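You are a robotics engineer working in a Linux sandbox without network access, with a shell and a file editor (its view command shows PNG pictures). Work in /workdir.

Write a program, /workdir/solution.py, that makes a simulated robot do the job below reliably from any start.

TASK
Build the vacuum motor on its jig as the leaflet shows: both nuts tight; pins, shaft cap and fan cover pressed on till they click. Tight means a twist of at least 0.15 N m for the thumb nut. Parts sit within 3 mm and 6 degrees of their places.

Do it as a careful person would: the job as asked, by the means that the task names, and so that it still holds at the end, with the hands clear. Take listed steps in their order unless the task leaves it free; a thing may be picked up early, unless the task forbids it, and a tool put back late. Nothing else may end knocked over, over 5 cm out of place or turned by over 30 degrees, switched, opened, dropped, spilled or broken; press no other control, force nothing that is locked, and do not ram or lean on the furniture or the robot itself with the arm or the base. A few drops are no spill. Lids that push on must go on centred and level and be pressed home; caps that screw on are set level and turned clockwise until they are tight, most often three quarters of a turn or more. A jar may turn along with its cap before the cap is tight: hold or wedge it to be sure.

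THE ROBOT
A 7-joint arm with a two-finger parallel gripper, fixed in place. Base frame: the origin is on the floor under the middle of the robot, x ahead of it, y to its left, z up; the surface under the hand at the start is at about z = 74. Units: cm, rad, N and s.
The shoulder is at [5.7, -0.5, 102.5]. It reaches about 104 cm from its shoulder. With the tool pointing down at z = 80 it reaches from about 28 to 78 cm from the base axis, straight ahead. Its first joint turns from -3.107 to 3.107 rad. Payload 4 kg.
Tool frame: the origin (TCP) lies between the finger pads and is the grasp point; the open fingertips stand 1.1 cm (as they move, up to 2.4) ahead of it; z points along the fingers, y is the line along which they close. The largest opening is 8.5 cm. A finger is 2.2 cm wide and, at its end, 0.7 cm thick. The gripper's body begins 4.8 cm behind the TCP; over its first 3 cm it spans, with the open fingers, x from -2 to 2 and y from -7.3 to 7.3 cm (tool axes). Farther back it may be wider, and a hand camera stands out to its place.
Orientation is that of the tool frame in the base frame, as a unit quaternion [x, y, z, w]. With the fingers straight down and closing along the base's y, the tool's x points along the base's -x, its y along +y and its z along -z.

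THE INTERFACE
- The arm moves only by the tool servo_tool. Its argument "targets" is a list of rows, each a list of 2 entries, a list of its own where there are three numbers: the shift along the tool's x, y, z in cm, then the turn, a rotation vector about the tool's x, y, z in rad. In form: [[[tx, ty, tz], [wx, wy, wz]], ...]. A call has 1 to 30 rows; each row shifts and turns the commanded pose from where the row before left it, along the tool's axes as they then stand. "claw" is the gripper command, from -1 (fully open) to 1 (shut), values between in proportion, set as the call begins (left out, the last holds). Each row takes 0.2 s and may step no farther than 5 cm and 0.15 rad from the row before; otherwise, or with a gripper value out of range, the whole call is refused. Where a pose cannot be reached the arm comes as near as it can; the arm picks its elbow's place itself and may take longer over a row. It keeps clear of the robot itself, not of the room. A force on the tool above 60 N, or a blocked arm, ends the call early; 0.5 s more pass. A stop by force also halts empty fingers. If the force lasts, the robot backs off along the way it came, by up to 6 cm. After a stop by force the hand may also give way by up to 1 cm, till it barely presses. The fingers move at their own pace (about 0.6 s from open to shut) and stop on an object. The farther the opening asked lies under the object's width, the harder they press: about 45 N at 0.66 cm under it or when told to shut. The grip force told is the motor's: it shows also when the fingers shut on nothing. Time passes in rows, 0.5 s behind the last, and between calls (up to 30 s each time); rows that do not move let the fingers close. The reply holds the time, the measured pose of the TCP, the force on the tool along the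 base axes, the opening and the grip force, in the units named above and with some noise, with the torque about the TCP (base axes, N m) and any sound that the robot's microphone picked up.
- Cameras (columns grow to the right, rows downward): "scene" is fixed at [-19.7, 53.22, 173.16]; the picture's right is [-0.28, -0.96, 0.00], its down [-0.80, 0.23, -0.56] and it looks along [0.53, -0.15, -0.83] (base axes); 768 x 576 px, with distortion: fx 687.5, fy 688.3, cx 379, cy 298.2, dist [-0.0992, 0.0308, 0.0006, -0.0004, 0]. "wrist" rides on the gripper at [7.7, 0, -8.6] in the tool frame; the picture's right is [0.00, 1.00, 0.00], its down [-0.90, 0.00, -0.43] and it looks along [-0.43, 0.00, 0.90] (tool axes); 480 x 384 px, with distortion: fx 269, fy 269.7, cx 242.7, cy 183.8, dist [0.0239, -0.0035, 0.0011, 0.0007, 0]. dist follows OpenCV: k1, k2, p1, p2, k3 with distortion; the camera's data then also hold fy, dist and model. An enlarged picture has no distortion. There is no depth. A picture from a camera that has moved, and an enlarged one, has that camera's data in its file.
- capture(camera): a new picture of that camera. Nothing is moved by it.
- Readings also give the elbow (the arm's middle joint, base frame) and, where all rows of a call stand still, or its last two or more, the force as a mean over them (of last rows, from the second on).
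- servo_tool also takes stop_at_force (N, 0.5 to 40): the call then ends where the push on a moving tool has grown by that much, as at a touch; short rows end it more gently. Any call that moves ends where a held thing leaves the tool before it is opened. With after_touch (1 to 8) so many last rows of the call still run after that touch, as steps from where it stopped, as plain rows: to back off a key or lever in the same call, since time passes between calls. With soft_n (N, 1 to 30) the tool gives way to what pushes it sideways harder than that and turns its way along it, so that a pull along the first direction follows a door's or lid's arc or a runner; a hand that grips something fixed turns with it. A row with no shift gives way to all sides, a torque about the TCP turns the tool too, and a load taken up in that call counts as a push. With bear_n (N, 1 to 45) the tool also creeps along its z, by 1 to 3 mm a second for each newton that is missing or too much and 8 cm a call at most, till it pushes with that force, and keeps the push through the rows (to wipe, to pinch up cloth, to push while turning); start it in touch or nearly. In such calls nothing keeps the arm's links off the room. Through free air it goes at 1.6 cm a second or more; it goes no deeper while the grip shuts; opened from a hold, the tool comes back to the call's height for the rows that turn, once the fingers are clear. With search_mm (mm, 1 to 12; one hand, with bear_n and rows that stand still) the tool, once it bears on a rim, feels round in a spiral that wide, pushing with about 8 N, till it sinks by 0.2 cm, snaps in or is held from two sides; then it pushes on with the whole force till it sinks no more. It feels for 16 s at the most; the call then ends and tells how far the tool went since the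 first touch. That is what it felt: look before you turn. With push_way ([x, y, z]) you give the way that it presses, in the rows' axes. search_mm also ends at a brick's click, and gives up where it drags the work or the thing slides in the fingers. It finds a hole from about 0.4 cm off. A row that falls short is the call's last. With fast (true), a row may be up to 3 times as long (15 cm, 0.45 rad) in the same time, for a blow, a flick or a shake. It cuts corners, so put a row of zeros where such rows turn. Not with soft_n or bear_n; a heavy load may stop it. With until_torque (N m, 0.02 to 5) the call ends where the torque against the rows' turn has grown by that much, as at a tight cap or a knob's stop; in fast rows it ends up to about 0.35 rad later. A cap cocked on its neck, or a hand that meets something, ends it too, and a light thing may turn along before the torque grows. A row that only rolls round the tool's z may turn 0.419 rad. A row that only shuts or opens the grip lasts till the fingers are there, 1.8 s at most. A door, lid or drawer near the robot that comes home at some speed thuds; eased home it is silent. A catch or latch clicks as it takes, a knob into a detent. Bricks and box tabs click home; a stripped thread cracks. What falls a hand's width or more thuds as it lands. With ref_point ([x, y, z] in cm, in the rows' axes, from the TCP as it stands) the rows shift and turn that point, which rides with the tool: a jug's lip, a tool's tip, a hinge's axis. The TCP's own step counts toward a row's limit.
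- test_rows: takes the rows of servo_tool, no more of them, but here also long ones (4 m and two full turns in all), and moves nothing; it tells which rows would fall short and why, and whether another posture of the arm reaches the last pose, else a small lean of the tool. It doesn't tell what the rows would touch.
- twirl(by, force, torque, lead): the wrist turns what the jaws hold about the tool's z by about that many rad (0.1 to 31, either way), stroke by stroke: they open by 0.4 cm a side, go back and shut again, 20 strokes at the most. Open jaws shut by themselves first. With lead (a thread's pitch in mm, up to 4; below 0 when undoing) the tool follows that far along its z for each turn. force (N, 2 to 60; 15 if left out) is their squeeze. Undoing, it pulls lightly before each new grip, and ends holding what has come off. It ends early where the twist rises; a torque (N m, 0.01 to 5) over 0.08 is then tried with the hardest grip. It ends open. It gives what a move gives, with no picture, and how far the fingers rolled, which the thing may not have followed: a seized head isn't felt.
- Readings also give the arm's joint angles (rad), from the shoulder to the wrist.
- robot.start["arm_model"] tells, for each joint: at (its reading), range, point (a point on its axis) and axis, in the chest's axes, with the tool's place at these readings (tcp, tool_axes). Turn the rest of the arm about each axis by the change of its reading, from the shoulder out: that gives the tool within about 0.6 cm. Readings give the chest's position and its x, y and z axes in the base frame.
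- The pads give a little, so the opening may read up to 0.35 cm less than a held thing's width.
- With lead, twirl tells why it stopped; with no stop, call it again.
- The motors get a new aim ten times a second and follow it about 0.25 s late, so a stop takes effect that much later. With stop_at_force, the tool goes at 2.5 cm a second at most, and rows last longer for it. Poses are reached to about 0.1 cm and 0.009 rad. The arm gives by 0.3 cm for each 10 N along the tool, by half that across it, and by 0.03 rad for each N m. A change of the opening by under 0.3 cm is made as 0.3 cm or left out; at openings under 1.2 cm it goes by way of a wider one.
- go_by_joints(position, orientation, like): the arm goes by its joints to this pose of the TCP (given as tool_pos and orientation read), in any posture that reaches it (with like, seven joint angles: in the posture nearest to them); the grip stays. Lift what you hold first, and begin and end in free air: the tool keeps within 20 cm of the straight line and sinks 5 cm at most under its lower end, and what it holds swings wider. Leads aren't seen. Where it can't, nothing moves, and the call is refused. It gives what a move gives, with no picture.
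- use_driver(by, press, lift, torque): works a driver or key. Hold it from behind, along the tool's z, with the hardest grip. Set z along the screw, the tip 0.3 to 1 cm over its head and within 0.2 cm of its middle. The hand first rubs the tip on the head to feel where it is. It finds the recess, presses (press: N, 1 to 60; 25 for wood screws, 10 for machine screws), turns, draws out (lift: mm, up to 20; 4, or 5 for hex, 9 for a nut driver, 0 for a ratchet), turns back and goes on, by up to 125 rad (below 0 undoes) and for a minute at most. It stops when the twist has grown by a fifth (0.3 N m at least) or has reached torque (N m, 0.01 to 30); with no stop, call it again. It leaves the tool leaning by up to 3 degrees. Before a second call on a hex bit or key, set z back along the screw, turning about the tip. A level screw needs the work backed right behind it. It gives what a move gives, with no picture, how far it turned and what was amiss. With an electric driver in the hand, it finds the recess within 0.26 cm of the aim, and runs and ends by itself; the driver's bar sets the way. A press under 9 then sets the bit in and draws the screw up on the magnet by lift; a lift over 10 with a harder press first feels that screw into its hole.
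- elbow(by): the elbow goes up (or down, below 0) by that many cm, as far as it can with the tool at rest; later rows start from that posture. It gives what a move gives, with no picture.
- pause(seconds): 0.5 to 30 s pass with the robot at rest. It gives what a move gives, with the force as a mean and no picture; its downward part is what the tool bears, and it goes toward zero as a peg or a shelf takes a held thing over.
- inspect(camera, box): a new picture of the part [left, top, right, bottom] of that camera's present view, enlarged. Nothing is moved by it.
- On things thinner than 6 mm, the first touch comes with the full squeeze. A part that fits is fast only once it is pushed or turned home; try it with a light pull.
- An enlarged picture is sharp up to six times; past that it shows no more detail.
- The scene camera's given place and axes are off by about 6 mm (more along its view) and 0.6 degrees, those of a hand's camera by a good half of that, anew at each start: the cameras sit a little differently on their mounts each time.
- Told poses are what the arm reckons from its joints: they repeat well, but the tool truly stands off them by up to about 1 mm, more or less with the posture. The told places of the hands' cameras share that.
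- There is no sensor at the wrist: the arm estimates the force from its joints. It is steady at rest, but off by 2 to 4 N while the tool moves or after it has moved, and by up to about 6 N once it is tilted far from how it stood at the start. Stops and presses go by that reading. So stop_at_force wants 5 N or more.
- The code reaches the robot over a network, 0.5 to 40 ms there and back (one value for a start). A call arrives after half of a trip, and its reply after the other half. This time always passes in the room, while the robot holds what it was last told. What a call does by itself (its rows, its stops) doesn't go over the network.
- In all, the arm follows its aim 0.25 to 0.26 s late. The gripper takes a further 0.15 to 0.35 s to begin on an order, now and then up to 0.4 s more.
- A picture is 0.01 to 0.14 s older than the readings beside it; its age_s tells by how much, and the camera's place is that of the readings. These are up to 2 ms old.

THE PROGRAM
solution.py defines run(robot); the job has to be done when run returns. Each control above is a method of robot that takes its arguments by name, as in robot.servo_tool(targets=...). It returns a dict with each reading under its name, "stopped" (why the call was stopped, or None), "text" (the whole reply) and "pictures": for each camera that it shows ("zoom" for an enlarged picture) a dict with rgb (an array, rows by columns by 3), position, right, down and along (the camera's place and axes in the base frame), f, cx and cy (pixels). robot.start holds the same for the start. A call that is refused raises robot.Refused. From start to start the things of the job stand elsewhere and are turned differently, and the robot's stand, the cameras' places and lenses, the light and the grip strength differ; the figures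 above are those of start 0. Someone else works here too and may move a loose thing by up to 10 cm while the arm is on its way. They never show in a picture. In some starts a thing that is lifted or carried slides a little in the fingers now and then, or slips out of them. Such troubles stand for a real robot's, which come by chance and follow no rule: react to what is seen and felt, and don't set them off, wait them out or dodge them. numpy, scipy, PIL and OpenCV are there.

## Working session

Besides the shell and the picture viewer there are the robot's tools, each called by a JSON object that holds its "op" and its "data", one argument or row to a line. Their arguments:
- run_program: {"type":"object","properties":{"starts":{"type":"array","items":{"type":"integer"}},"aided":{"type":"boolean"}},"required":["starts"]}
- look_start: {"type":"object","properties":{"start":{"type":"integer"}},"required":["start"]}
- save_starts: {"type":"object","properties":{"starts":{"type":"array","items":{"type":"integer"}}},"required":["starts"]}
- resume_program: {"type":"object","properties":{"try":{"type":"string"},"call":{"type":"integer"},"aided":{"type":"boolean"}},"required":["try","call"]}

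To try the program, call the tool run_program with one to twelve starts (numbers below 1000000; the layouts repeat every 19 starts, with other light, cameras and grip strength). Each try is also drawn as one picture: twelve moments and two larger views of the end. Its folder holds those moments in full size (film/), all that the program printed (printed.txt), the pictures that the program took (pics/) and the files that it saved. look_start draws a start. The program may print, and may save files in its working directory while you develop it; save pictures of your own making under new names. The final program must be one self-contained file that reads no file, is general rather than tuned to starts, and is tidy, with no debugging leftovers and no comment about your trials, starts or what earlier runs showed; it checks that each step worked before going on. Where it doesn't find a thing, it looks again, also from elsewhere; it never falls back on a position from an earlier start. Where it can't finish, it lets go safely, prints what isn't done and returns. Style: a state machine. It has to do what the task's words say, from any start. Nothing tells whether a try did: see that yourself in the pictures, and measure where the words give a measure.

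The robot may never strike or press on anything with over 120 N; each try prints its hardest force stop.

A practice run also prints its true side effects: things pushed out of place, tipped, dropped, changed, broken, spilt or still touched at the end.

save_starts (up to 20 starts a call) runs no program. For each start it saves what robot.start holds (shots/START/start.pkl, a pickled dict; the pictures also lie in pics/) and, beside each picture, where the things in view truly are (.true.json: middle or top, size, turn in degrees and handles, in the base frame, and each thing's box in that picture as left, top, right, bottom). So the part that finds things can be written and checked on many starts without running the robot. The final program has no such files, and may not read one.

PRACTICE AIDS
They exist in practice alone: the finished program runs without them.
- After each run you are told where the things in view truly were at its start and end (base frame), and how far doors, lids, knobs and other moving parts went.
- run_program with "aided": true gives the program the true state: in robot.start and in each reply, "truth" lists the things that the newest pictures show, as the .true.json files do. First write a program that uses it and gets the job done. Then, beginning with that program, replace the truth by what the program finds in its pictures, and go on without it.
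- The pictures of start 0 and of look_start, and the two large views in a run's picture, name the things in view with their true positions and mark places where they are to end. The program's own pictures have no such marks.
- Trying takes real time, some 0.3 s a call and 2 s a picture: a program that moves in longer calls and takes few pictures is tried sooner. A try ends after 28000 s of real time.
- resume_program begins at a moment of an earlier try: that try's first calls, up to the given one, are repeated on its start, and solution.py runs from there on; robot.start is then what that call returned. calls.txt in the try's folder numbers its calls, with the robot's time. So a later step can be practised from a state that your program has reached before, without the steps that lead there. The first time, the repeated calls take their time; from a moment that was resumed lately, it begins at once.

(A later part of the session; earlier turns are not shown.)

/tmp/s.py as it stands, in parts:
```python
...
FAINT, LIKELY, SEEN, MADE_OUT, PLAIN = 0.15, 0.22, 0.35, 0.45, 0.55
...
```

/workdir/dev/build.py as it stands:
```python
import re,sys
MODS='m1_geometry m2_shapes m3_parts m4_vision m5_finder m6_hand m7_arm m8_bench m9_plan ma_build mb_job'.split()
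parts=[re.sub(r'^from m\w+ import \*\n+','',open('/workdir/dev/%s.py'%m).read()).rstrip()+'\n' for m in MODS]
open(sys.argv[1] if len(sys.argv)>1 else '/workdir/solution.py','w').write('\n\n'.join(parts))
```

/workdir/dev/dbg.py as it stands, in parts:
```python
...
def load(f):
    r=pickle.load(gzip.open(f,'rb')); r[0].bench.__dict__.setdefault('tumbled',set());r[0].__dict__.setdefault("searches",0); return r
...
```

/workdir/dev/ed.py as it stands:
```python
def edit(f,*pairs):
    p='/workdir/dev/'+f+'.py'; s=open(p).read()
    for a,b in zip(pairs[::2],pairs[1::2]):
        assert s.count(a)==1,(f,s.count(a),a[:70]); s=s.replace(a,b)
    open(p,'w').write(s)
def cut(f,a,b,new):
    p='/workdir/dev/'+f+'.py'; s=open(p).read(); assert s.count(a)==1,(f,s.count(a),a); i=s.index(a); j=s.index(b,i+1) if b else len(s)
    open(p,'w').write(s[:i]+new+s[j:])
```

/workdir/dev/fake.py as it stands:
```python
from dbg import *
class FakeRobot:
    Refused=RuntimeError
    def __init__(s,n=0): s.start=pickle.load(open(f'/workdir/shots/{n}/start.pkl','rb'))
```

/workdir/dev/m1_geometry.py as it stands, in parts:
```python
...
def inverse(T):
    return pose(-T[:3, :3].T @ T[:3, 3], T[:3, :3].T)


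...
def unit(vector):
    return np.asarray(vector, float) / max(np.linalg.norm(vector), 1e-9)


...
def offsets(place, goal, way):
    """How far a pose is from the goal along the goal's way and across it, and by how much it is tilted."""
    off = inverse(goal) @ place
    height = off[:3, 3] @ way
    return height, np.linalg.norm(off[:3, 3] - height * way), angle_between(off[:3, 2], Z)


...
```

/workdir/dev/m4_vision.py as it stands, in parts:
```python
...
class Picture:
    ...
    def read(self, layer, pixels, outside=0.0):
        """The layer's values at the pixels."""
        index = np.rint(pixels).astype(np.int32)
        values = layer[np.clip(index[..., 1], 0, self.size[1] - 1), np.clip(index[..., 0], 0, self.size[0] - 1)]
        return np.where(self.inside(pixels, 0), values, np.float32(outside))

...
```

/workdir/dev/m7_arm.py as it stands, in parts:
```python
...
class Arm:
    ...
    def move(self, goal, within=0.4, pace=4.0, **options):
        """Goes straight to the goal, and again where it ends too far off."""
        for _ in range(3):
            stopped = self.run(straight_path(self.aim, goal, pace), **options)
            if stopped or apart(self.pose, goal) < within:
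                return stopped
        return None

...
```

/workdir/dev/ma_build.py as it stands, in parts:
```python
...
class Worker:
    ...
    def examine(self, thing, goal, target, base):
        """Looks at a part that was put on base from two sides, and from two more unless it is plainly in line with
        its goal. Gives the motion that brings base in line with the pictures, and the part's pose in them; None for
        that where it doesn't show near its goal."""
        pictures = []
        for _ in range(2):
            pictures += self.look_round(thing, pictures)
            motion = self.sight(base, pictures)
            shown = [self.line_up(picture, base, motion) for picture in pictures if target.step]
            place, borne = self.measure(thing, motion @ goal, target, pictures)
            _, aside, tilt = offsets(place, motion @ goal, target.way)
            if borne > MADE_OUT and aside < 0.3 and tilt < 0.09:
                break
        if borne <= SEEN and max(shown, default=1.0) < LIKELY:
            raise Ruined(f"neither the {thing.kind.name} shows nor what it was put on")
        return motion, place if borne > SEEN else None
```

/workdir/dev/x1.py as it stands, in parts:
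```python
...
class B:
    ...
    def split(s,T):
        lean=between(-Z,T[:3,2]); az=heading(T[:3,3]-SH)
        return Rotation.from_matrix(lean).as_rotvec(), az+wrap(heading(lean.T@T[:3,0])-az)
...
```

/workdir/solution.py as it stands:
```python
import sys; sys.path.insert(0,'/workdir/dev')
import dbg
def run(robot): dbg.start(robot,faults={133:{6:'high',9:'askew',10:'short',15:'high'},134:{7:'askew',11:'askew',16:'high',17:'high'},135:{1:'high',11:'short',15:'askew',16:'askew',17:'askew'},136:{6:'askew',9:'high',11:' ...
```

```bash
sleep 60; pgrep -f _t.py; cat /tmp/a1.txt /tmp/a2.txt > /tmp/a.txt; grep -c ERR /tmp/a.txt; grep ERR /tmp/a.txt | cut -c1-120 | head -3; python - <<'EOF'
import numpy as np, collections
R=collections.defaultdict(list); odd=[]
for l in open('/tmp/a.txt'):
    if 'ERR' in l: continue
    w=l.split(); name=w[3].replace('first_','').replace('second_',''); h,a,t,b=float(w[5]),float(w[6]),float(w[7]),float(w[9]); sh=float(w[11]),float(w[12])
    if 'accept' in l:
        R[name].append((h,a,t,b,min(sh),max(sh)))
        if h>0.19 or a>0.22 or t>0.07 or b<0.45 or h<-0.25: odd.append(l)
    elif 'press' not in l and 'fasten' not in l: odd.append('* '+l)
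for k,v in R.items():
    v=np.array(v); print(k.ljust(15),len(v),'h %5.2f±%.2f [%5.2f %5.2f]'%(v[:,0].mean(),v[:,0].std(),v[:,0].min(),v[:,0].max()),'aside max %.2f tilt max %.3f borne min %.2f  shown min %.2f, min of max %.2f'%(v[:,1].max(),v[:,2].max(),v[:,3].min(),v[:,4].min(),v[:,5].min()))
print(''.join(odd))
EOF
```

```text
109
038_start32 f0113_024 ERR AttributeError("'Job' object has no attribute 'fast'")
038_start32 f0139_036 ERR AttributeError("'Job' object has no attribute 'fast'")
038_start32 f0163_039 ERR AttributeError("'Job' object has no attribute 'fast'")
end_frame       24 h -0.04±0.02 [-0.08 -0.00] aside max 0.06 tilt max 0.005 borne min 0.63  shown min 0.65, min of max 0.80
lower_bearing   24 h  0.08±0.23 [-1.01  0.25] aside max 0.20 tilt max 0.012 borne min 0.87  shown min 0.11, min of max 0.12
stator          23 h  0.09±0.03 [ 0.03  0.14] aside max 0.08 tilt max 0.027 borne min 0.60  shown min 0.41, min of max 0.53
rotor           22 h  0.05±0.10 [-0.17  0.20] aside max 0.16 tilt max 0.037 borne min 0.49  shown min 0.44, min of max 0.49
brush_holder    44 h -0.04±0.02 [-0.09  0.01] aside max 0.12 tilt max 0.032 borne min 0.75  shown min 0.40, min of max 0.55
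lock_pin        43 h  0.09±0.04 [-0.07  0.16] aside max 0.09 tilt max 0.023 borne min 0.67  shown min 0.45, min of max 0.55
fan_bracket     21 h -0.03±0.05 [-0.20  0.04] aside max 0.10 tilt max 0.008 borne min 0.58  shown min 0.16, min of max 0.26
upper_bearing   20 h -0.01±0.02 [-0.05  0.04] aside max 0.07 tilt max 0.012 borne min 0.69  shown min 0.46, min of max 0.51
thumb_nut       38 h  0.02±0.01 [-0.02  0.06] aside max 0.07 tilt max 0.019 borne min 0.70  shown min 0.49, min of max 0.55
spacer          19 h  0.01±0.02 [-0.03  0.06] aside max 0.11 tilt max 0.021 borne min 0.69  shown min 0.58, min of max 0.61
impeller        19 h -0.04±0.06 [-0.22  0.03] aside max 0.11 tilt max 0.018 borne min 0.51  shown min 0.24, min of max 0.29
collar          18 h -0.04±0.02 [-0.07 -0.01] aside max 0.08 tilt max 0.018 borne min 0.56  shown min 0.39, min of max 0.58
shaft_cap       18 h  0.06±0.02 [ 0.02  0.10] aside max 0.04 tilt max 0.007 borne min 0.75  shown min 0.53, min of max 0.55
fan_cover       17 h  0.02±0.04 [-0.05  0.08] aside max 0.11 tilt max 0.009 borne min 0.71  shown min 0.50, min of max 0.64
inlet_seal      17 h -0.00±0.02 [-0.03  0.03] aside max 0.10 tilt max 0.013 borne min 0.81  shown min 0.64, min of max 0.66
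040 50 f0239_079 rotor                0   0.20 0.05 0.022 b 0.49 | 0.63 0.49  h 0.13 aside 0.22 tilt 0.024 accept
* 040 50 f0813_353 fan_cover            0   0.11 0.42 0.035 b 0.78 | 0.58 0.41 SAY fan cover: the fan cover sits askew
040 56 f0136_025 lower_bearing        1   0.20 0.03 0.008 b 0.93 | 0.67 0.69  h 0.16 aside 0.03 tilt 0.007 accept
* 040 63 f0738_316 collar               0   1.46 0.79 0.093 b 0.21 | 0.41 0.61 STATE search #738 [collar] collar 
* 040 64 f0640_260 first_thumb_nut      0   0.09 1.32 0.113 b 0.22 | 0.58 0.56 STATE search #640 [first thumb nut] thumb nut 
* 046 100 f0662_293 first_thumb_nut      0   0.01 0.06 0.005 b 0.78 | 0.59 0.69 SAY first thumb nut: the thumb nut isn't home
* 046 105 f0583_261 first_thumb_nut      0   0.51 0.02 0.010 b 0.80 | 0.50 0.66 SAY first thumb nut: the thumb nut isn't home
* 039 37 f0567_241 upper_bearing        1  -0.80 0.08 0.001 b 0.00 | 0.53 0.63 SAY upper bearing: the bearing sits askew
* 039 42 f0540_220 first_thumb_nut      0  -0.21 0.10 0.005 b 0.00 | 0.73 0.30 STATE search #540 [first thumb nut] thumb nut 
* 039 42 f0629_255 first_thumb_nut      0   0.25 0.03 0.008 b 0.79 | 0.50 0.60 SAY first thumb nut: the thumb nut isn't home
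* 039 44 f0122_024 lower_bearing        1  -0.12 0.01 0.001 b 0.00 | 0.05 0.04 STATE search #122 [lower bearing] bearing 
039 44 f0233_046 lower_bearing        1  -1.01 0.20 0.003 b 0.87 | 0.12 0.11  h -1.01 aside 0.20 tilt 0.003 accept
* 039 55 f0564_239 first_thumb_nut      0   0.30 0.07 0.006 b 0.82 | 0.55 0.65 SAY first thumb nut: the thumb nut isn't home
* 039 59 f0559_232 first_thumb_nut      0   0.05 0.02 0.004 b 0.77 | 0.54 0.65 SAY first thumb nut: the thumb nut isn't home
050 115 f0157_034 lower_bearing        1   0.25 0.01 0.002 b 0.93 | 0.67 0.67  h 0.16 aside 0.04 tilt 0.006 accept
* 050 118 f0502_205 upper_bearing        0  -0.26 0.27 0.008 b 0.00 | 0.62 0.64 STATE search #502 [upper bearing] bearing 
050 119 f0159_039 lower_bearing        1   0.23 0.02 0.006 b 0.90 | 0.67 0.59  h -0.00 aside 0.08 tilt 0.015 accept
* 050 119 f0714_324 impeller             0  -0.40 0.03 0.021 b 0.22 | 0.58 0.56 STATE search #714 [impeller] impeller 
```

```bash
cd /workdir/dev; cat > _e.py <<'EOF'
from ed import *
edit('ma_build','''            _, aside, tilt = offsets(place, motion @ goal, target.way)
            if borne > MADE_OUT and aside < 0.3 and tilt < 0.09:
                break
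        if borne <= SEEN and max(shown, default=1.0) < LIKELY:''','''            height, aside, tilt = offsets(place, motion @ goal, target.way)
            low_enough = height < 0.25 or (target.step and target.step.finish)
            if borne > MADE_OUT and low_enough and aside < 0.3 and tilt < 0.09:
                break
        if borne <= SEEN and max(shown, default=1.0) < FAINT:''')
EOF
./py _e.py; cd ..; python dev/build.py; wc solution.py; awk 'length>120' solution.py | wc -l; python -m pyflakes solution.py 2>&1 | head; cp solution.py dev/final_058.py; cat dev/dry.py | head -40; grep -n "open(\|pickle\|import " solution.py
```

```text
  2451  15482 127338 solution.py
0
python3.13: No module named pyflakes
"""kinematic dry run of the state machine on the old surveyed benches"""
from fake import *
import m9_plan, cProfile, pstats
class DryArm(Arm):
    def go(s,T):
        if s.held: s.held.pose=T@inverse(s.pose)@s.held.pose
        s.pose=s.aim=T; s.joints=joints_for(T); s.clicks+=1
        if slack(s.joints)<-.02: s.bad.append(round(slack(s.joints),2))
    def run(s,path,rest=1,**k): s.go(path[-1]); s.rows+=len(path)
    def swing(s,goal,j): s.go(goal[-1]); s.swings+=1
    def open_to(s,o): s.held=None; s.opening=o if o else getattr(s,'w',0)
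    def picture(s,*a,**k): return type('P',(),{'eye':s.pose@s.mount})
    def bear(s,*a,**k): pass
    def creep(s,way,pace=0): s.go(pose(way*.3)@s.pose); return {'stopped':None}
MA.fit=MA.coloured_fit=lambda thing,*a,**k:(thing.pose,.9)
MA.traced=lambda t,*a:t.kind
tk=Worker.take
def take(w,t,g): w.arm.w=g.grip.width; tk(w,t,g)
Worker.take=take; Worker.screw=lambda w,g,a:(setattr(w.arm,'held',None),True)[1]
def ex(w,thing,goal,target,base):
    o=w.bench.outlooks(thing); w.bench.travel(min(o,key=lambda l:l[0])[2]); return np.eye(4),goal
Worker.examine=ex
def dry(s,jiggle=0):
    R=FakeRobot(s); job=Job(R); arm=job.arm; arm.__class__=DryArm; arm.rows=arm.swings=0; arm.bad=[]
    b=pickle.load(open(f'/workdir/dev/benches/{s}.pkl','rb')); b.arm=arm; job.bench=job.worker.bench=b
    for a,v in (('merits',{}),('tumbled',set()),('ghosts',[]),('shunned',[]),('built',[])): setattr(b,a,v)
    b.floor=74.0; b.jig.pose[2,3]=74.0; b.stand.pose[2,3]=74.0
    for t in b.loose:
        low=t.skin[:,2].min(); z=min((74.0,75.5,75.0),key=lambda z:abs(z-low)); t.pose=shift(z=z-low)@t.pose
    t0=time.process_time(); out=[]
    job.in_the_way=[p for p in b.loose if job.hinders(p)]; job.surveyed=True
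    out.append('missing %s way %s'%([k.name for k in b.missing],[p.kind.name for p in job.in_the_way]))
    MJ.print=lambda x:(None if x.endswith('done') else out.append(x))
    pl=Job.plan
    def plan():
        t=time.process_time(); r=pl(job); m=job.move
        if r==job.grasp and (m.cost>1.8 and m.target.step or not m.target.step and m.thing.kind not in(CAP,PIN,ROTOR) or m.grasp.cost>1.0 or time.process_time()-t>25):
            T=m.thing.pose@m.grasp.tool; G=m.goal@m.grasp.tool
            out.append('%s->%s c%.1f g%.2f w%.1f/%.1f t%.0f/%.0f cpu%.0f'%(m.thing.kind.name,'work' if m.target.step else 'socket' if m.target.entry else 'mat',m.cost,m.grasp.cost,m.grasp.grip.width,m.grasp.opening,*[np.degrees(np.arccos(-A[2,2].clip(-1,1))) for A in (T,G)],time.process_time()-t))
        return r
5:from copy import copy
6:from functools import cached_property, lru_cache
7:from heapq import heappop, heappush
8:from itertools import count as counter, product
10:import cv2
11:import numpy as np
12:from scipy import ndimage
13:from scipy.spatial.transform import Rotation
```

```bash
cd /workdir/dev; cat > _t.py <<'EOF'
from dbg import *
from copy import copy
import ma_build
d='../runs/057_start127'
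th,ps,*_=pickle.load(open(d+'/fits/f0686_271.pkl','rb'))
for force in (0,1):
    job=load(d+'/states/0678_check.pkl')[0]; w=job.worker; seq=[copy(p) for p in ps+ps]; tools=[]
    w.bench.travel=lambda t:tools.append(t); w.arm.picture_of=lambda *a:seq.pop(0)
    if force: ma_build.MADE_OUT=0.99
    m,p=w.examine(job.part,job.move.goal,job.move.target,job.base)
    print(len(tools),np.round(offsets(inverse(m)@p,job.move.goal,Z),2),[unit((t@w.arm.mount)[:3,3]-job.part.middle).round(2).tolist() for t in tools])
EOF
./py _t.py
cat > _t2.py <<'EOF'
import ast,builtins,collections,re
src=open('/workdir/solution.py').read(); t=ast.parse(src)
defs=set(); uses=collections.Counter()
for n in ast.walk(t):
    if isinstance(n,(ast.FunctionDef,ast.ClassDef)): defs.add(n.name)
    if isinstance(n,ast.Name): (defs.add(n.id) if isinstance(n.ctx,ast.Store) else uses.update([n.id]))
    if isinstance(n,ast.arg): defs.add(n.arg)
    if isinstance(n,ast.alias): defs.add((n.asname or n.name).split('.')[0])
    if isinstance(n,ast.ExceptHandler) and n.name: defs.add(n.name)
    if isinstance(n,ast.Attribute): (defs.add(n.attr) if isinstance(n.ctx,ast.Store) else uses.update([n.attr]))
print('undefined',{n.id for n in ast.walk(t) if isinstance(n,ast.Name) and n.id not in defs and not hasattr(builtins,n.id)})
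print('unused',sorted(d for d in defs if not uses[d]))
EOF
python _t2.py; timeout 500 ./py dry.py 3 | tail -5
```

```text
2 [0.02 0.06 0.01] [[-0.47, 0.7, 0.54], [0.21, -0.81, 0.54]]
4 [0.01 0.06 0.01] [[-0.47, 0.7, 0.54], [0.21, -0.81, 0.54], [0.27, 0.12, 0.96], [-0.46, 0.13, 0.88]]
undefined set()
unused ['_', '__init__']
3 cpu 115 bad [] missing [] way ['inlet seal', 'bearing', 'lock pin'] | lock pin->mat c8.2 g0.96 w1.2/2.2 t15/15 cpu43 | bearing->mat c1.5 g0.30 w2.5/3.5 t0/0 cpu1 | inlet seal->mat c4.0 g0.38 w0.9/1.9 t30/30 cpu1 | bearing->work c2.5 g0.39 w2.5/3.5 t45/45 cpu13 | fan cover->mat c4.3 g0.28 w4.3/5.3 t60/60 cpu1 | The motor is built.
```

```bash
cd /workdir; cmp solution.py dev/final_058.py
```

```text
(no output)
```

{"op": "run_program", "data": {
  "starts": [137,138,139,140,141,142]
}}

```text
start 137: the program ran to its end; ended at 1906 s after 881 calls; force stops 0; side effects: none; picture: runs/058_start137/film.png
truly, at the start (base frame, cm): end frame middle [38.2, 24.1, 79.8], turned 42.0 degrees; wound stator middle [27.8, 36.6, 76.3], turned -23.0 degrees; wound rotor middle [82.3, -6.7, 76.0], turned -74.0 degrees; fan bracket middle [37.6, 55.9, 75.5], turned -96.0 degrees; shaft spacer middle [48.0, 12.3, 74.5], turned -172.0 degrees; fan impeller middle [49.7, 41.7, 75.0], turned -11.0 degrees; flanged collar middle [81.1, 8.8, 74.5], turned 94.0 degrees; inlet seal middle [66.4, 31.6, 74.5], turned 65.0 degrees; motor bearing middle [52.2, 15.4, 74.4], turned -6.0 degrees; brush holder middle [48.0, 19.9, 74.7], turned 45.0 degrees; motor bearing middle [71.3, 0.1, 74.4], turned -139.0 degrees; brush holder middle [68.9, 18.9, 74.7], turned -22.0 degrees; shaft cap middle [63.6, 2.6, 74.7], turned -165.0 degrees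; fan cover middle [97.6, 19.8, 76.7], turned 71.0 degrees; lock pin middle [65.8, -1.3, 74.6], turned -62.0 degrees; lock pin middle [54.2, 40.0, 75.6], turned -12.0 degrees
truly, at the end (base frame, cm): end frame middle [57.0, 24.4, 81.2], turned -45.0 degrees; wound stator middle [57.0, 24.4, 82.1], turned -45.0 degrees; wound rotor middle [56.9, 24.4, 82.9], turned 85.0 degrees; fan bracket middle [56.9, 24.3, 85.1], turned -45.0 degrees; fan impeller middle [57.0, 24.4, 88.8], turned -26.0 degrees; flanged collar middle [56.9, 24.4, 88.4], turned 123.0 degrees; inlet seal middle [56.9, 24.4, 90.3], turned 6.0 degrees; motor bearing middle [57.0, 24.4, 76.8], turned -128.0 degrees; brush holder middle [54.0, 27.4, 78.5], turned 135.0 degrees; brush holder middle [59.9, 21.4, 78.5], turned -45.0 degrees; shaft cap middle [56.9, 24.4, 89.9], turned -61.0 degrees; fan cover middle [56.9, 24.3, 88.2], turned 163.0 degrees; lock pin middle [53.6, 27.7, 79.4], turned 174.0 degrees; lock pin middle [60.3, 21.1, 79.4], turned -136.0 degrees; leaflet middle [75.9, 47.7, 87.3], turned -45.0 degrees
end frame: done
lower bearing: done
stator: done
rotor: the rotor doesn't show under the fingers
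rotor: done
first brush holder: done
second brush holder: done
first lock pin: the lock pin left the fingers
first lock pin: done
second lock pin: done
fan bracket: done
upper bearing: done
first thumb nut: done
second thumb nut: done
spacer: done
impeller: done
collar: done
shaft cap: done
fan cover: done
inlet seal: done
The motor is built.

start 138: the program ran to its end; ended at 1846 s after 849 calls; force stops 0; side effects: none; picture: runs/058_start138/film.png
truly, at the start (base frame, cm): end frame middle [40.3, 43.3, 79.8], turned -19.0 degrees; wound stator middle [44.9, 68.6, 76.3], turned -134.0 degrees; wound rotor middle [40.6, -5.2, 76.0], turned -63.0 degrees; fan bracket middle [70.9, 73.8, 75.5], turned 169.0 degrees; shaft spacer middle [67.9, 28.0, 74.5], turned -65.0 degrees; fan impeller middle [61.2, 54.5, 75.0], turned 4.0 degrees; flanged collar middle [41.0, 2.2, 74.5], turned 62.0 degrees; inlet seal middle [66.6, 21.4, 74.5], turned 177.0 degrees; motor bearing middle [71.6, -4.4, 74.4], turned 69.0 degrees; brush holder middle [34.2, 25.7, 74.7], turned 48.0 degrees; motor bearing middle [35.6, 12.0, 74.4], turned 85.0 degrees; brush holder middle [67.0, 37.6, 74.7], turned 55.0 degrees; shaft cap middle [60.9, 11.8, 74.7], turned 145.0 degrees; fan cover middle [55.0, -15.4, 76.7], turned 93.0 degrees; lock pin middle [53.4, 35.7, 76.0], turned 57.0 degrees; lock pin middle [37.6, 32.0, 74.6], turned -56.0 degrees
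truly, at the end (base frame, cm): end frame middle [52.5, 32.0, 81.2], turned 90.0 degrees; wound stator middle [52.5, 32.1, 82.1], turned 90.0 degrees; wound rotor middle [52.5, 32.0, 82.9], turned 43.0 degrees; fan bracket middle [52.5, 32.0, 85.1], turned 90.0 degrees; fan impeller middle [52.6, 32.0, 88.7], turned -12.0 degrees; flanged collar middle [52.5, 32.1, 88.3], turned 78.0 degrees; inlet seal middle [52.5, 32.1, 90.3], turned -152.0 degrees; brush holder middle [52.5, 27.8, 78.5], turned -90.0 degrees; motor bearing middle [52.5, 32.0, 76.8], turned -48.0 degrees; brush holder middle [52.6, 36.2, 78.5], turned 90.0 degrees; shaft cap middle [52.5, 32.1, 89.9], turned -61.0 degrees; fan cover middle [52.5, 32.0, 88.2], turned 138.0 degrees; lock pin middle [52.5, 36.7, 79.4], turned -149.0 degrees; leaflet middle [85.4, 34.2, 87.3], turned -101.0 degrees
end frame: done
lower bearing: done
stator: done
rotor: done
first brush holder: done
second brush holder: done
first lock pin: done
second lock pin: done
fan bracket: done
upper bearing: done
first thumb nut: done
second thumb nut: done
spacer: done
impeller: done
collar: done
shaft cap: done
fan cover: done
inlet seal: done
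The motor is built.

start 139: the program ran to its end; ended at 1827 s after 805 calls; force stops 0; side effects: none; picture: runs/058_start139/film.png
truly, at the start (base frame, cm): end frame middle [29.5, 28.7, 79.8], turned -82.0 degrees; wound stator middle [21.8, 43.7, 76.3], turned 46.0 degrees; wound rotor middle [78.1, -6.7, 76.0], turned 58.0 degrees; fan bracket middle [28.3, 59.2, 75.5], turned -54.0 degrees; shaft spacer middle [69.0, 14.1, 74.5], turned -78.0 degrees; fan impeller middle [40.5, 42.8, 75.0], turned -50.0 degrees; flanged collar middle [64.0, -1.7, 74.5], turned 62.0 degrees; inlet seal middle [56.7, 33.0, 74.5], turned 150.0 degrees; motor bearing middle [58.3, -5.6, 74.4], turned -5.0 degrees; brush holder middle [44.2, 17.8, 74.7], turned 125.0 degrees; motor bearing middle [37.5, 17.9, 74.4], turned 29.0 degrees; brush holder middle [67.3, 24.6, 74.7], turned 60.0 degrees; shaft cap middle [47.0, 4.0, 74.7], turned -14.0 degrees; fan cover middle [89.0, 14.7, 76.7], turned -141.0 degrees; lock pin middle [78.7, -13.7, 74.6], turned 19.0 degrees; lock pin middle [71.3, -8.4, 74.6], turned -167.0 degrees
truly, at the end (base frame, cm): end frame middle [46.3, 27.9, 81.2], turned 134.0 degrees; wound stator middle [46.3, 28.0, 82.1], turned -46.0 degrees; fan bracket middle [46.3, 27.9, 85.1], turned -45.0 degrees; fan impeller middle [46.3, 27.9, 88.7], turned -65.0 degrees; flanged collar middle [46.3, 27.9, 88.3], turned 107.0 degrees; inlet seal middle [46.3, 27.9, 90.3], turned 120.0 degrees; brush holder middle [49.2, 24.9, 78.5], turned -45.0 degrees; motor bearing middle [46.3, 27.9, 76.8], turned -122.0 degrees; brush holder middle [43.4, 30.9, 78.5], turned 135.0 degrees; shaft cap middle [46.3, 27.9, 89.9], turned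 -60.0 degrees; fan cover middle [46.3, 27.9, 88.2], turned -141.0 degrees; lock pin middle [49.6, 24.6, 79.4], turned -177.0 degrees; leaflet middle [61.0, 55.0, 87.3], turned -47.0 degrees
end frame: done
lower bearing: done
stator: done
rotor: done
first brush holder: done
second brush holder: done
first lock pin: done
second lock pin: done
fan bracket: done
upper bearing: done
first thumb nut: done
second thumb nut: done
spacer: done
impeller: done
collar: done
shaft cap: done
fan cover: done
inlet seal: done
The motor is built.

start 140: the program ran to its end; ended at 2023 s after 903 calls; force stops 1, the hardest at 60 N; side effects: none; picture: runs/058_start140/film.png
truly, at the start (base frame, cm): end frame middle [40.7, 26.3, 79.8], turned -47.0 degrees; wound stator middle [26.5, 36.6, 76.3], turned -81.0 degrees; wound rotor middle [56.8, 3.5, 76.0], turned -47.0 degrees; fan bracket middle [43.3, 57.0, 75.5], turned 91.0 degrees; shaft spacer middle [45.4, 15.6, 74.5], turned -107.0 degrees; fan impeller middle [54.5, 36.1, 75.0], turned 154.0 degrees; flanged collar middle [88.2, -10.7, 74.5], turned 7.0 degrees; inlet seal middle [60.7, 1.0, 74.5], turned 92.0 degrees; motor bearing middle [35.4, 19.2, 74.4], turned -27.0 degrees; brush holder middle [72.5, 28.5, 74.7], turned 49.0 degrees; motor bearing middle [77.5, -12.6, 74.4], turned 158.0 degrees; brush holder middle [46.7, 11.6, 74.7], turned -99.0 degrees; shaft cap middle [70.6, 21.1, 74.7], turned 142.0 degrees; fan cover middle [104.8, 12.7, 76.7], turned -119.0 degrees; lock pin middle [66.2, 33.2, 74.6], turned 177.0 degrees; lock pin middle [69.8, 13.1, 74.6], turned -156.0 degrees
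truly, at the end (base frame, cm): end frame middle [60.4, 20.9, 81.2], turned -45.0 degrees; wound stator middle [60.5, 20.9, 82.1], turned -45.0 degrees; wound rotor middle [60.5, 20.9, 82.9], turned -39.0 degrees; fan bracket middle [60.4, 20.9, 85.1], turned 135.0 degrees; fan impeller middle [60.6, 20.9, 88.7], turned 139.0 degrees; flanged collar middle [60.5, 20.9, 88.3], turned 35.0 degrees; inlet seal middle [60.5, 20.9, 90.3], turned 107.0 degrees; brush holder middle [63.5, 17.9, 78.5], turned -44.0 degrees; shaft cap middle [60.5, 20.9, 89.9], turned 142.0 degrees; fan cover middle [60.4, 20.9, 88.2], turned -61.0 degrees; lock pin middle [63.8, 17.5, 79.4], turned 57.0 degrees
end frame: done
lower bearing: done
stator: done
rotor: done
first brush holder: done
second brush holder: the brush holder doesn't show under the fingers
second brush holder: done
first lock pin: done
second lock pin: done
fan bracket: done
upper bearing: done
first thumb nut: done
second thumb nut: done
spacer: done
impeller: done
collar: done
shaft cap: done
fan cover: done
inlet seal: done
The motor is built.

start 141: the program ran to its end; ended at 1838 s after 840 calls; force stops 0; side effects: none; picture: runs/058_start141/film.png
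truly, at the start (base frame, cm): end frame middle [21.8, 35.1, 79.8], turned -52.0 degrees; wound stator middle [13.9, 49.5, 76.3], turned 121.0 degrees; wound rotor middle [57.4, 15.9, 76.0], turned -65.0 degrees; fan bracket middle [39.4, 61.6, 75.5], turned 46.0 degrees; shaft spacer middle [38.8, 30.4, 74.5], turned 107.0 degrees; fan impeller middle [52.0, 39.0, 75.0], turned -68.0 degrees; flanged collar middle [57.0, 28.1, 74.5], turned 137.0 degrees; inlet seal middle [71.7, 15.5, 74.5], turned 10.0 degrees; motor bearing middle [57.1, 1.5, 74.4], turned -22.0 degrees; brush holder middle [39.6, 44.5, 74.7], turned 43.0 degrees; motor bearing middle [62.5, -4.3, 74.4], turned 73.0 degrees; brush holder middle [51.4, 7.8, 74.7], turned -107.0 degrees; shaft cap middle [68.5, 24.3, 74.7], turned -144.0 degrees; fan cover middle [89.6, 5.5, 76.7], turned 162.0 degrees; lock pin middle [32.8, 24.7, 74.6], turned 73.0 degrees; lock pin middle [38.7, 10.8, 74.6], turned -162.0 degrees
truly, at the end (base frame, cm): end frame middle [49.8, 24.4, 81.2], turned 135.0 degrees; wound stator middle [49.9, 24.5, 82.1], turned 136.0 degrees; wound rotor middle [49.8, 24.5, 82.9], turned 23.0 degrees; fan bracket middle [49.8, 24.4, 85.1], turned -45.0 degrees; fan impeller middle [49.8, 24.4, 88.8], turned -82.0 degrees; flanged collar middle [49.8, 24.5, 88.4], turned 140.0 degrees; inlet seal middle [49.8, 24.5, 90.3], turned 27.0 degrees; motor bearing middle [49.8, 24.4, 76.8], turned -128.0 degrees; brush holder middle [46.9, 27.4, 78.5], turned 135.0 degrees; brush holder middle [52.8, 21.5, 78.5], turned -45.0 degrees; shaft cap middle [49.8, 24.5, 89.9], turned -60.0 degrees; fan cover middle [49.8, 24.4, 88.2], turned -168.0 degrees; lock pin middle [53.2, 21.1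, 79.4], turned 62.0 degrees; leaflet middle [73.2, 46.7, 87.3], turned -40.0 degrees
end frame: done
lower bearing: done
stator: done
rotor: done
first brush holder: done
second brush holder: done
first lock pin: done
second lock pin: done
fan bracket: done
upper bearing: done
first thumb nut: done
second thumb nut: done
spacer: done
impeller: done
collar: done
shaft cap: done
fan cover: done
inlet seal: done
The motor is built.

start 142: the program ran to its end; ended at 1853 s after 834 calls; force stops 0; side effects: none; picture: runs/058_start142/film.png
truly, at the start (base frame, cm): end frame middle [26.5, 37.6, 79.8], turned -19.0 degrees; wound stator middle [14.3, 50.4, 76.3], turned 85.0 degrees; wound rotor middle [53.9, 17.3, 76.0], turned -137.0 degrees; fan bracket middle [28.0, 61.2, 75.5], turned -99.0 degrees; shaft spacer middle [61.7, 45.0, 74.5], turned -91.0 degrees; fan impeller middle [43.7, 48.0, 75.0], turned -179.0 degrees; flanged collar middle [82.7, 31.9, 74.5], turned -86.0 degrees; inlet seal middle [69.3, 23.0, 74.5], turned 65.0 degrees; motor bearing middle [35.8, 32.0, 74.4], turned 164.0 degrees; brush holder middle [56.6, 12.1, 74.7], turned -142.0 degrees; motor bearing middle [56.4, 2.3, 74.4], turned 109.0 degrees; brush holder middle [41.7, 25.2, 74.7], turned 3.0 degrees; shaft cap middle [43.1, 15.3, 74.7], turned 76.0 degrees; fan cover middle [89.0, 10.6, 76.7], turned 12.0 degrees; lock pin middle [50.3, 31.2, 76.0], turned -66.0 degrees; lock pin middle [61.1, 35.7, 74.6], turned 104.0 degrees
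truly, at the end (base frame, cm): end frame middle [49.8, 31.5, 81.2], turned -46.0 degrees; wound stator middle [49.9, 31.5, 82.1], turned 134.0 degrees; wound rotor middle [49.8, 31.5, 82.9], turned 122.0 degrees; fan bracket middle [49.8, 31.5, 85.1], turned -46.0 degrees; fan impeller middle [49.8, 31.5, 88.8], turned 165.0 degrees; inlet seal middle [49.8, 31.5, 90.3], turned 51.0 degrees; motor bearing middle [49.8, 31.5, 76.8], turned -46.0 degrees; brush holder middle [52.8, 28.5, 78.5], turned -45.0 degrees; brush holder middle [46.9, 34.5, 78.5], turned 135.0 degrees; shaft cap middle [49.8, 31.5, 89.9], turned -95.0 degrees; fan cover middle [49.8, 31.5, 88.2], turned 40.0 degrees; lock pin middle [46.6, 34.8, 79.5], turned -165.0 degrees; leaflet middle [67.1, 58.3, 87.3], turned -47.0 degrees
end frame: done
lower bearing: done
stator: done
rotor: done
first brush holder: done
second brush holder: done
first lock pin: done
second lock pin: done
fan bracket: done
upper bearing: done
first thumb nut: done
second thumb nut: done
spacer: done
impeller: done
collar: done
shaft cap: done
fan cover: done
inlet seal: done
The motor is built.
```

```bash
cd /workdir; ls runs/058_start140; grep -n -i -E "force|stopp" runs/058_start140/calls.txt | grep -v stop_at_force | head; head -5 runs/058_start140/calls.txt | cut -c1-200
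```

```text
calls.txt
film
film.png
pics
printed.txt
solution.py
1 0.0 s inspect
2 5.6 s servo_tool
3 5.6 s inspect
4 5.7 s inspect
5 7.4 s servo_tool
```

View /workdir/runs/058_start137/film.png

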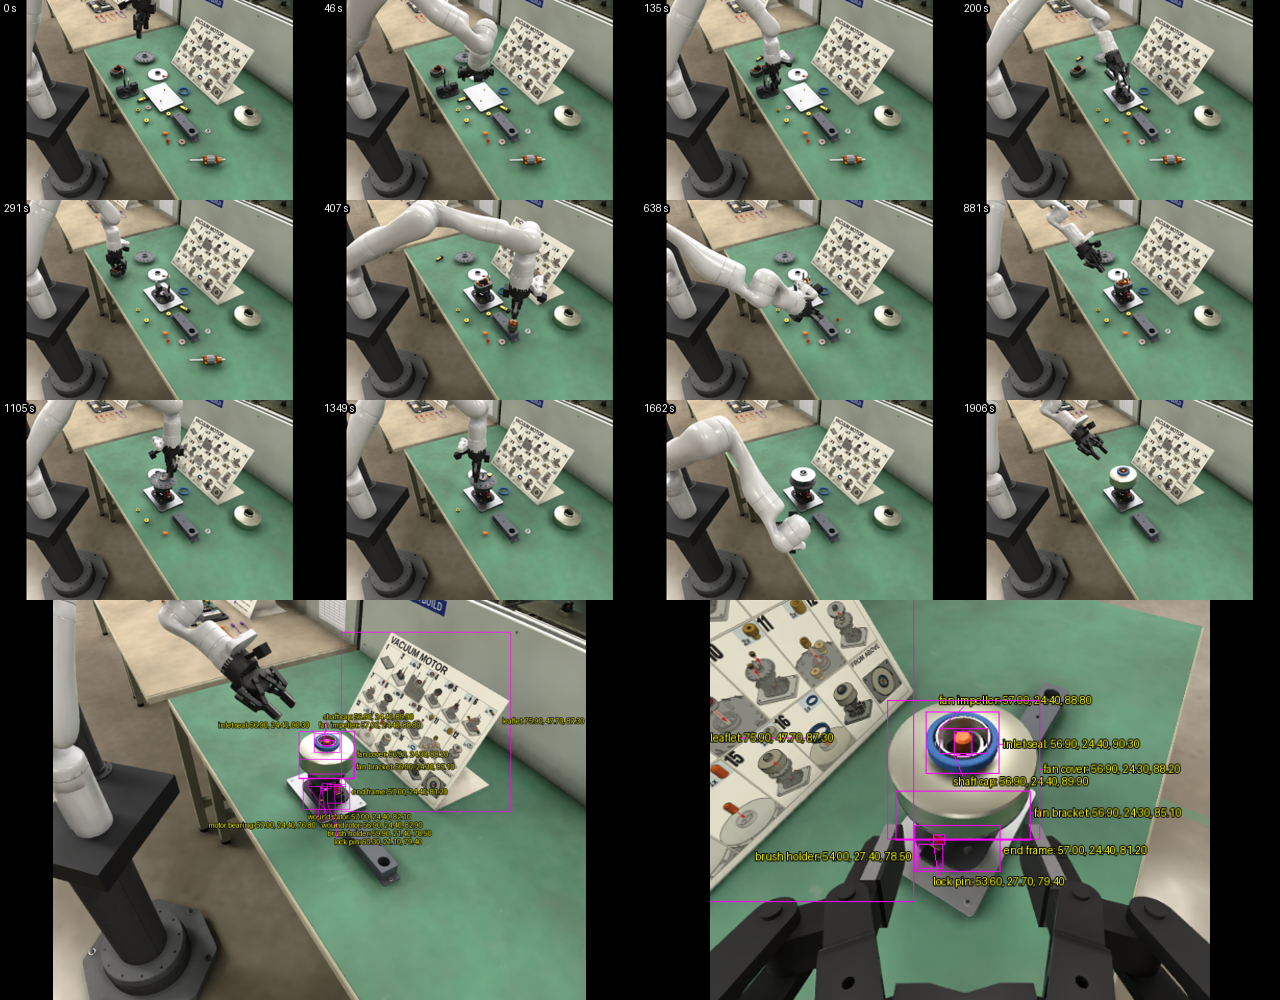

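View /workdir/runs/058_start140/film.png

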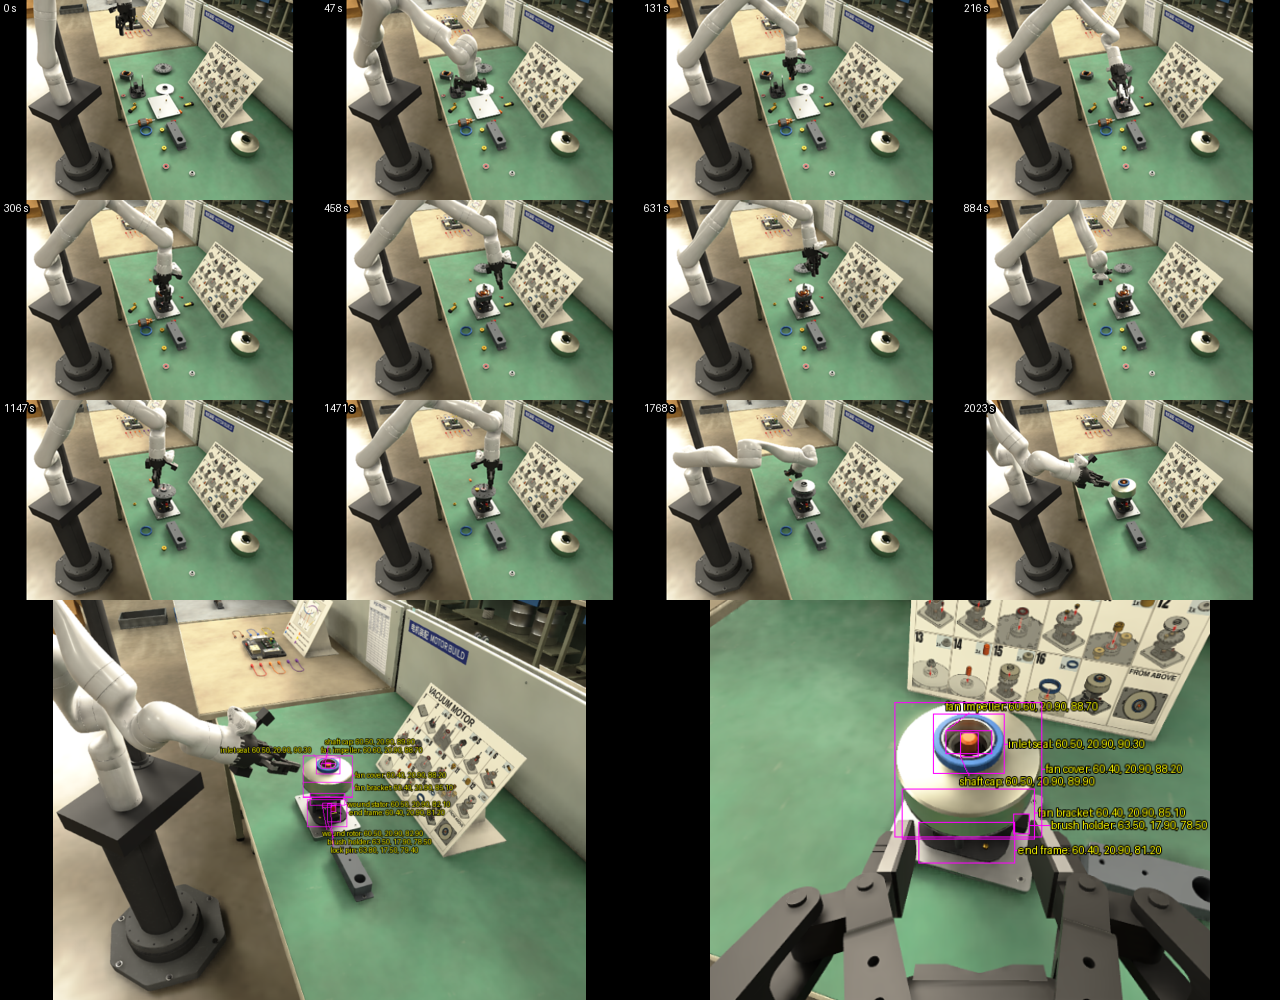

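```bash
cd /workdir; cat dev/m7_arm.py; sed -n 1,4p solution.py; grep -n "give_up" dev/*.py | grep -v final_ | grep -v old_ | cut -c1-150
```

```text
from m6_hand import *


# ---------------------------------------------------------------- the robot

STILL = [[0.0, 0.0, 0.0], [0.0, 0.0, 0.0]]


class Dropped(Trouble):
    """What the fingers held is no longer between them."""


class Arm:
    """Moves the tool and takes pictures with the hand's camera."""

    def __init__(self, robot):
        self.robot = robot
        self.lens = robot.start["pictures"]["wrist"]
        self.drift = np.zeros(6)
        self.mounts, self.mount_error = [], np.eye(4)
        self.held, self.held_width, self.clicks, self.fell_short = None, 0.0, 0, False
        self.pose = self.aim = self.reply = None
        self.note(robot.start)
        self.mount = inverse(self.told) @ eye_of(self.lens)

    def note(self, reply, doubt=1.0):
        """Takes in a reply. The pose that the motors aim at is reckoned from the rows; doubt tells how far that
        reckoning gives way to the measured pose, which the joints' friction scatters."""
        before = self.pose
        self.clicks += reply is not self.reply and reply.get("heard") in ("snap", "click")
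        self.fell_short = "out of reach" in reply.get("text", "")
        self.reply, self.opening, self.joints = reply, reply["opening"], np.array(reply["joint angles"])
        self.told = pose(reply["tool_pos"], Rotation.from_quat(reply["orientation"]).as_matrix())
        self.pose = pose(self.told[:3, 3] + self.drift[:3], turn(self.drift[3:]) @ self.told[:3, :3])
        off = step_of(inverse(self.aim) @ self.pose) if doubt < 1 else None
        near = doubt < 1 and np.linalg.norm(off[:3]) < 0.3 and np.linalg.norm(off[3:]) < 0.025
        self.aim = self.aim @ nudge(doubt * off) if near else self.pose
        if self.held:
            self.held.pose = self.pose @ inverse(before) @ self.held.pose
            if self.opening < self.held_width - min(0.6, 0.55 * self.held_width):
                name, self.held = self.held.kind.name, None
                raise Dropped(f"the {name} left the fingers")
        return reply

    def run(self, path, rest=1, **options):
        """Goes through the poses, and tells why it stopped short of the last one, if it did."""
        path = path + path[-1:] * rest
        for first in range(0, len(path), 30):
            part = path[first:first + 30]
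            steps = [step_of(inverse(a) @ b) for a, b in zip([self.aim] + part, part)]
            reply = self.robot.servo_tool(targets=[[step[:3].tolist(), step[3:].tolist()] for step in steps], **options)
            self.aim = part[-1]
            if self.note(reply, 1.0 if reply["stopped"] else 0.3)["stopped"] or self.fell_short:
                return reply["stopped"] or "out of reach"
        return None

    def move(self, goal, within=0.4, pace=4.0, **options):
        """Goes straight to the goal, and again where it ends too far off."""
        for _ in range(3):
            stopped = self.run(straight_path(self.aim, goal, pace), **options)
            if stopped or apart(self.pose, goal) < within:
                return stopped
        return None

    def swing(self, path, joints):
        """Goes to the path's end by the joints, into that posture; where that is refused, along the path by rows."""
        goal = path[-1]
        axes = Rotation.from_matrix(turn(-self.drift[3:]) @ goal[:3, :3]).as_quat()
        try:
            reply = self.robot.go_by_joints(position=(goal[:3, 3] - self.drift[:3]).tolist(), orientation=axes.tolist(),
                                            like=joints.tolist())
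        except self.robot.Refused:
            return self.run(rows_through([self.aim] + path))
        self.aim = goal
        return self.note(reply, 1.0 if reply["stopped"] else 0.3)["stopped"]

    def feel(self, way, force, pace=0.5):
        """Goes along way (a shift in the base frame) till the push has grown by force; tells whether it did."""
        return bool(self.run(straight_path(self.aim, pose(way) @ self.aim, pace), stop_at_force=force))

    def creep(self, way, pace=0.1):
        """Moves the motors' aim by way (a shift in the base frame), whether the tool can follow or not."""
        count = int(np.ceil(np.linalg.norm(way) / pace - 0.01))
        row = [(self.pose[:3, :3].T @ way / count).tolist(), STILL[1]]
        return self.note(self.robot.servo_tool(targets=[row] * count))

    def bear(self, way, force, seconds, **options):
        """Pushes along the direction way with that force."""
        way = (self.pose[:3, :3].T @ way).tolist()
        rows = [STILL] * int(seconds / 0.2)
        return self.note(self.robot.servo_tool(targets=rows, bear_n=force, push_way=way, **options))

    def open_to(self, opening):
        self.held = None
        self.note(self.robot.servo_tool(targets=[STILL], claw=float(np.clip(1 - 2 * opening / WIDEST, -1, 1))), 0.0)

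    def rise(self, height):
        return self.move(raised(self.aim, height), within=1.0)

    def picture(self, points=None, box=(0, 0, 480, 384)):
        """A picture, enlarged round the points or to the box."""
        if points is not None:
            seen = carry(inverse(self.pose @ self.mount @ self.mount_error), points)
            pixels = [self.lens["cx"], self.lens["cy"]] + self.lens["f"] * seen[:, :2] / np.maximum(seen[:, 2:], 1)
            size = np.array(self.lens["rgb"].shape[1::-1])
            low, high = np.clip(pixels.min(0), 0, size), np.clip(pixels.max(0), 0, size)
            half = size * np.clip(((high - low) / size).max(), 1 / 6, 1) / 2
            middle = np.clip((low + high) / 2, half, size - half)
            box = np.concatenate([middle - half, middle + half])
        data = self.robot.inspect(camera="wrist", box=[int(round(edge)) for edge in box])["pictures"]["zoom"]
        eye = eye_of(data)
        if self.mounts is not None:
            self.mounts.append(step_of(inverse(self.told @ self.mount) @ eye))
        tool = eye @ inverse(self.mount)
        self.drift = np.concatenate([tool[:3, 3] - self.told[:3, 3], step_of(tool @ inverse(self.told))[3:]])
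        self.note(self.reply, 0.0)
        return Picture(data, eye @ self.mount_error, hand_at(self.pose, self.opening))

    def overview(self):
        """A picture from the fixed camera."""
        height, width = self.robot.start["pictures"]["scene"]["rgb"].shape[:2]
        data = self.robot.inspect(camera="scene", box=[0, 0, width, height])["pictures"]["zoom"]
        return Picture(data, eye_of(data))

    def picture_of(self, thing, margin=0.8):
        return self.picture(np.vstack([thing.skin + s * margin * axis for s in SIDES for axis in (X, Y, Z)]))

    def settle_mount(self, pictures):
        """Fixes the camera's told place on the tool as the mean of those seen, and measures by pictures of the open
        fingers how its true place differs."""
        self.mount, self.mounts = self.mount @ nudge(np.mean(self.mounts, axis=0)), None
        fingers, about = Thing(OPEN_FINGERS, np.eye(4)), pose(BETWEEN_PADS, self.mount[:3, :3])
        for picture in pictures:
            picture.eye, picture.hand = self.mount, None
        for spread in ((0.4, 0.4, 0.4, 0, 0, 0.01), (0.1, 0.1, 0.2, 0, 0, 0.01)):
            fingers.pose, _ = fit(fingers, pictures, spread, about=about)
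        self.mount_error = inverse(fingers.pose @ self.mount) @ self.mount

    def view_pose(self, point, distance, yaw, slant):
        """The tool's pose that shows the point in the free upper half of the picture.

        The camera is on the hand's side toward yaw and looks that way, slant from straight down."""
        ray = turn(Y * 0.2) @ self.mount[:3, 2]
        axes = hand_axes(yaw, slant + angle_between(ray, Z))
        return pose(point - axes @ (self.mount[:3, 3] + distance * ray), axes)
"""Builds the vacuum motor on its jig, step by step as the leaflet shows.

Units are cm, rad and N. A pose is a 4 x 4 matrix; unless a name says otherwise it is in the base frame.
"""
dev/dbg.py:71:STATES='survey choose locate search plan grasp carry insert release check fasten tighten press accept recover retrace put_down give_up'.
dev/mb_job.py:218:            return self.give_up
dev/mb_job.py:234:            return self.give_up
dev/mb_job.py:381:            return self.give_up
dev/mb_job.py:420:        return self.give_up if self.setbacks >= MOST_SETBACKS else self.choose
dev/mb_job.py:422:    def give_up(self):
```

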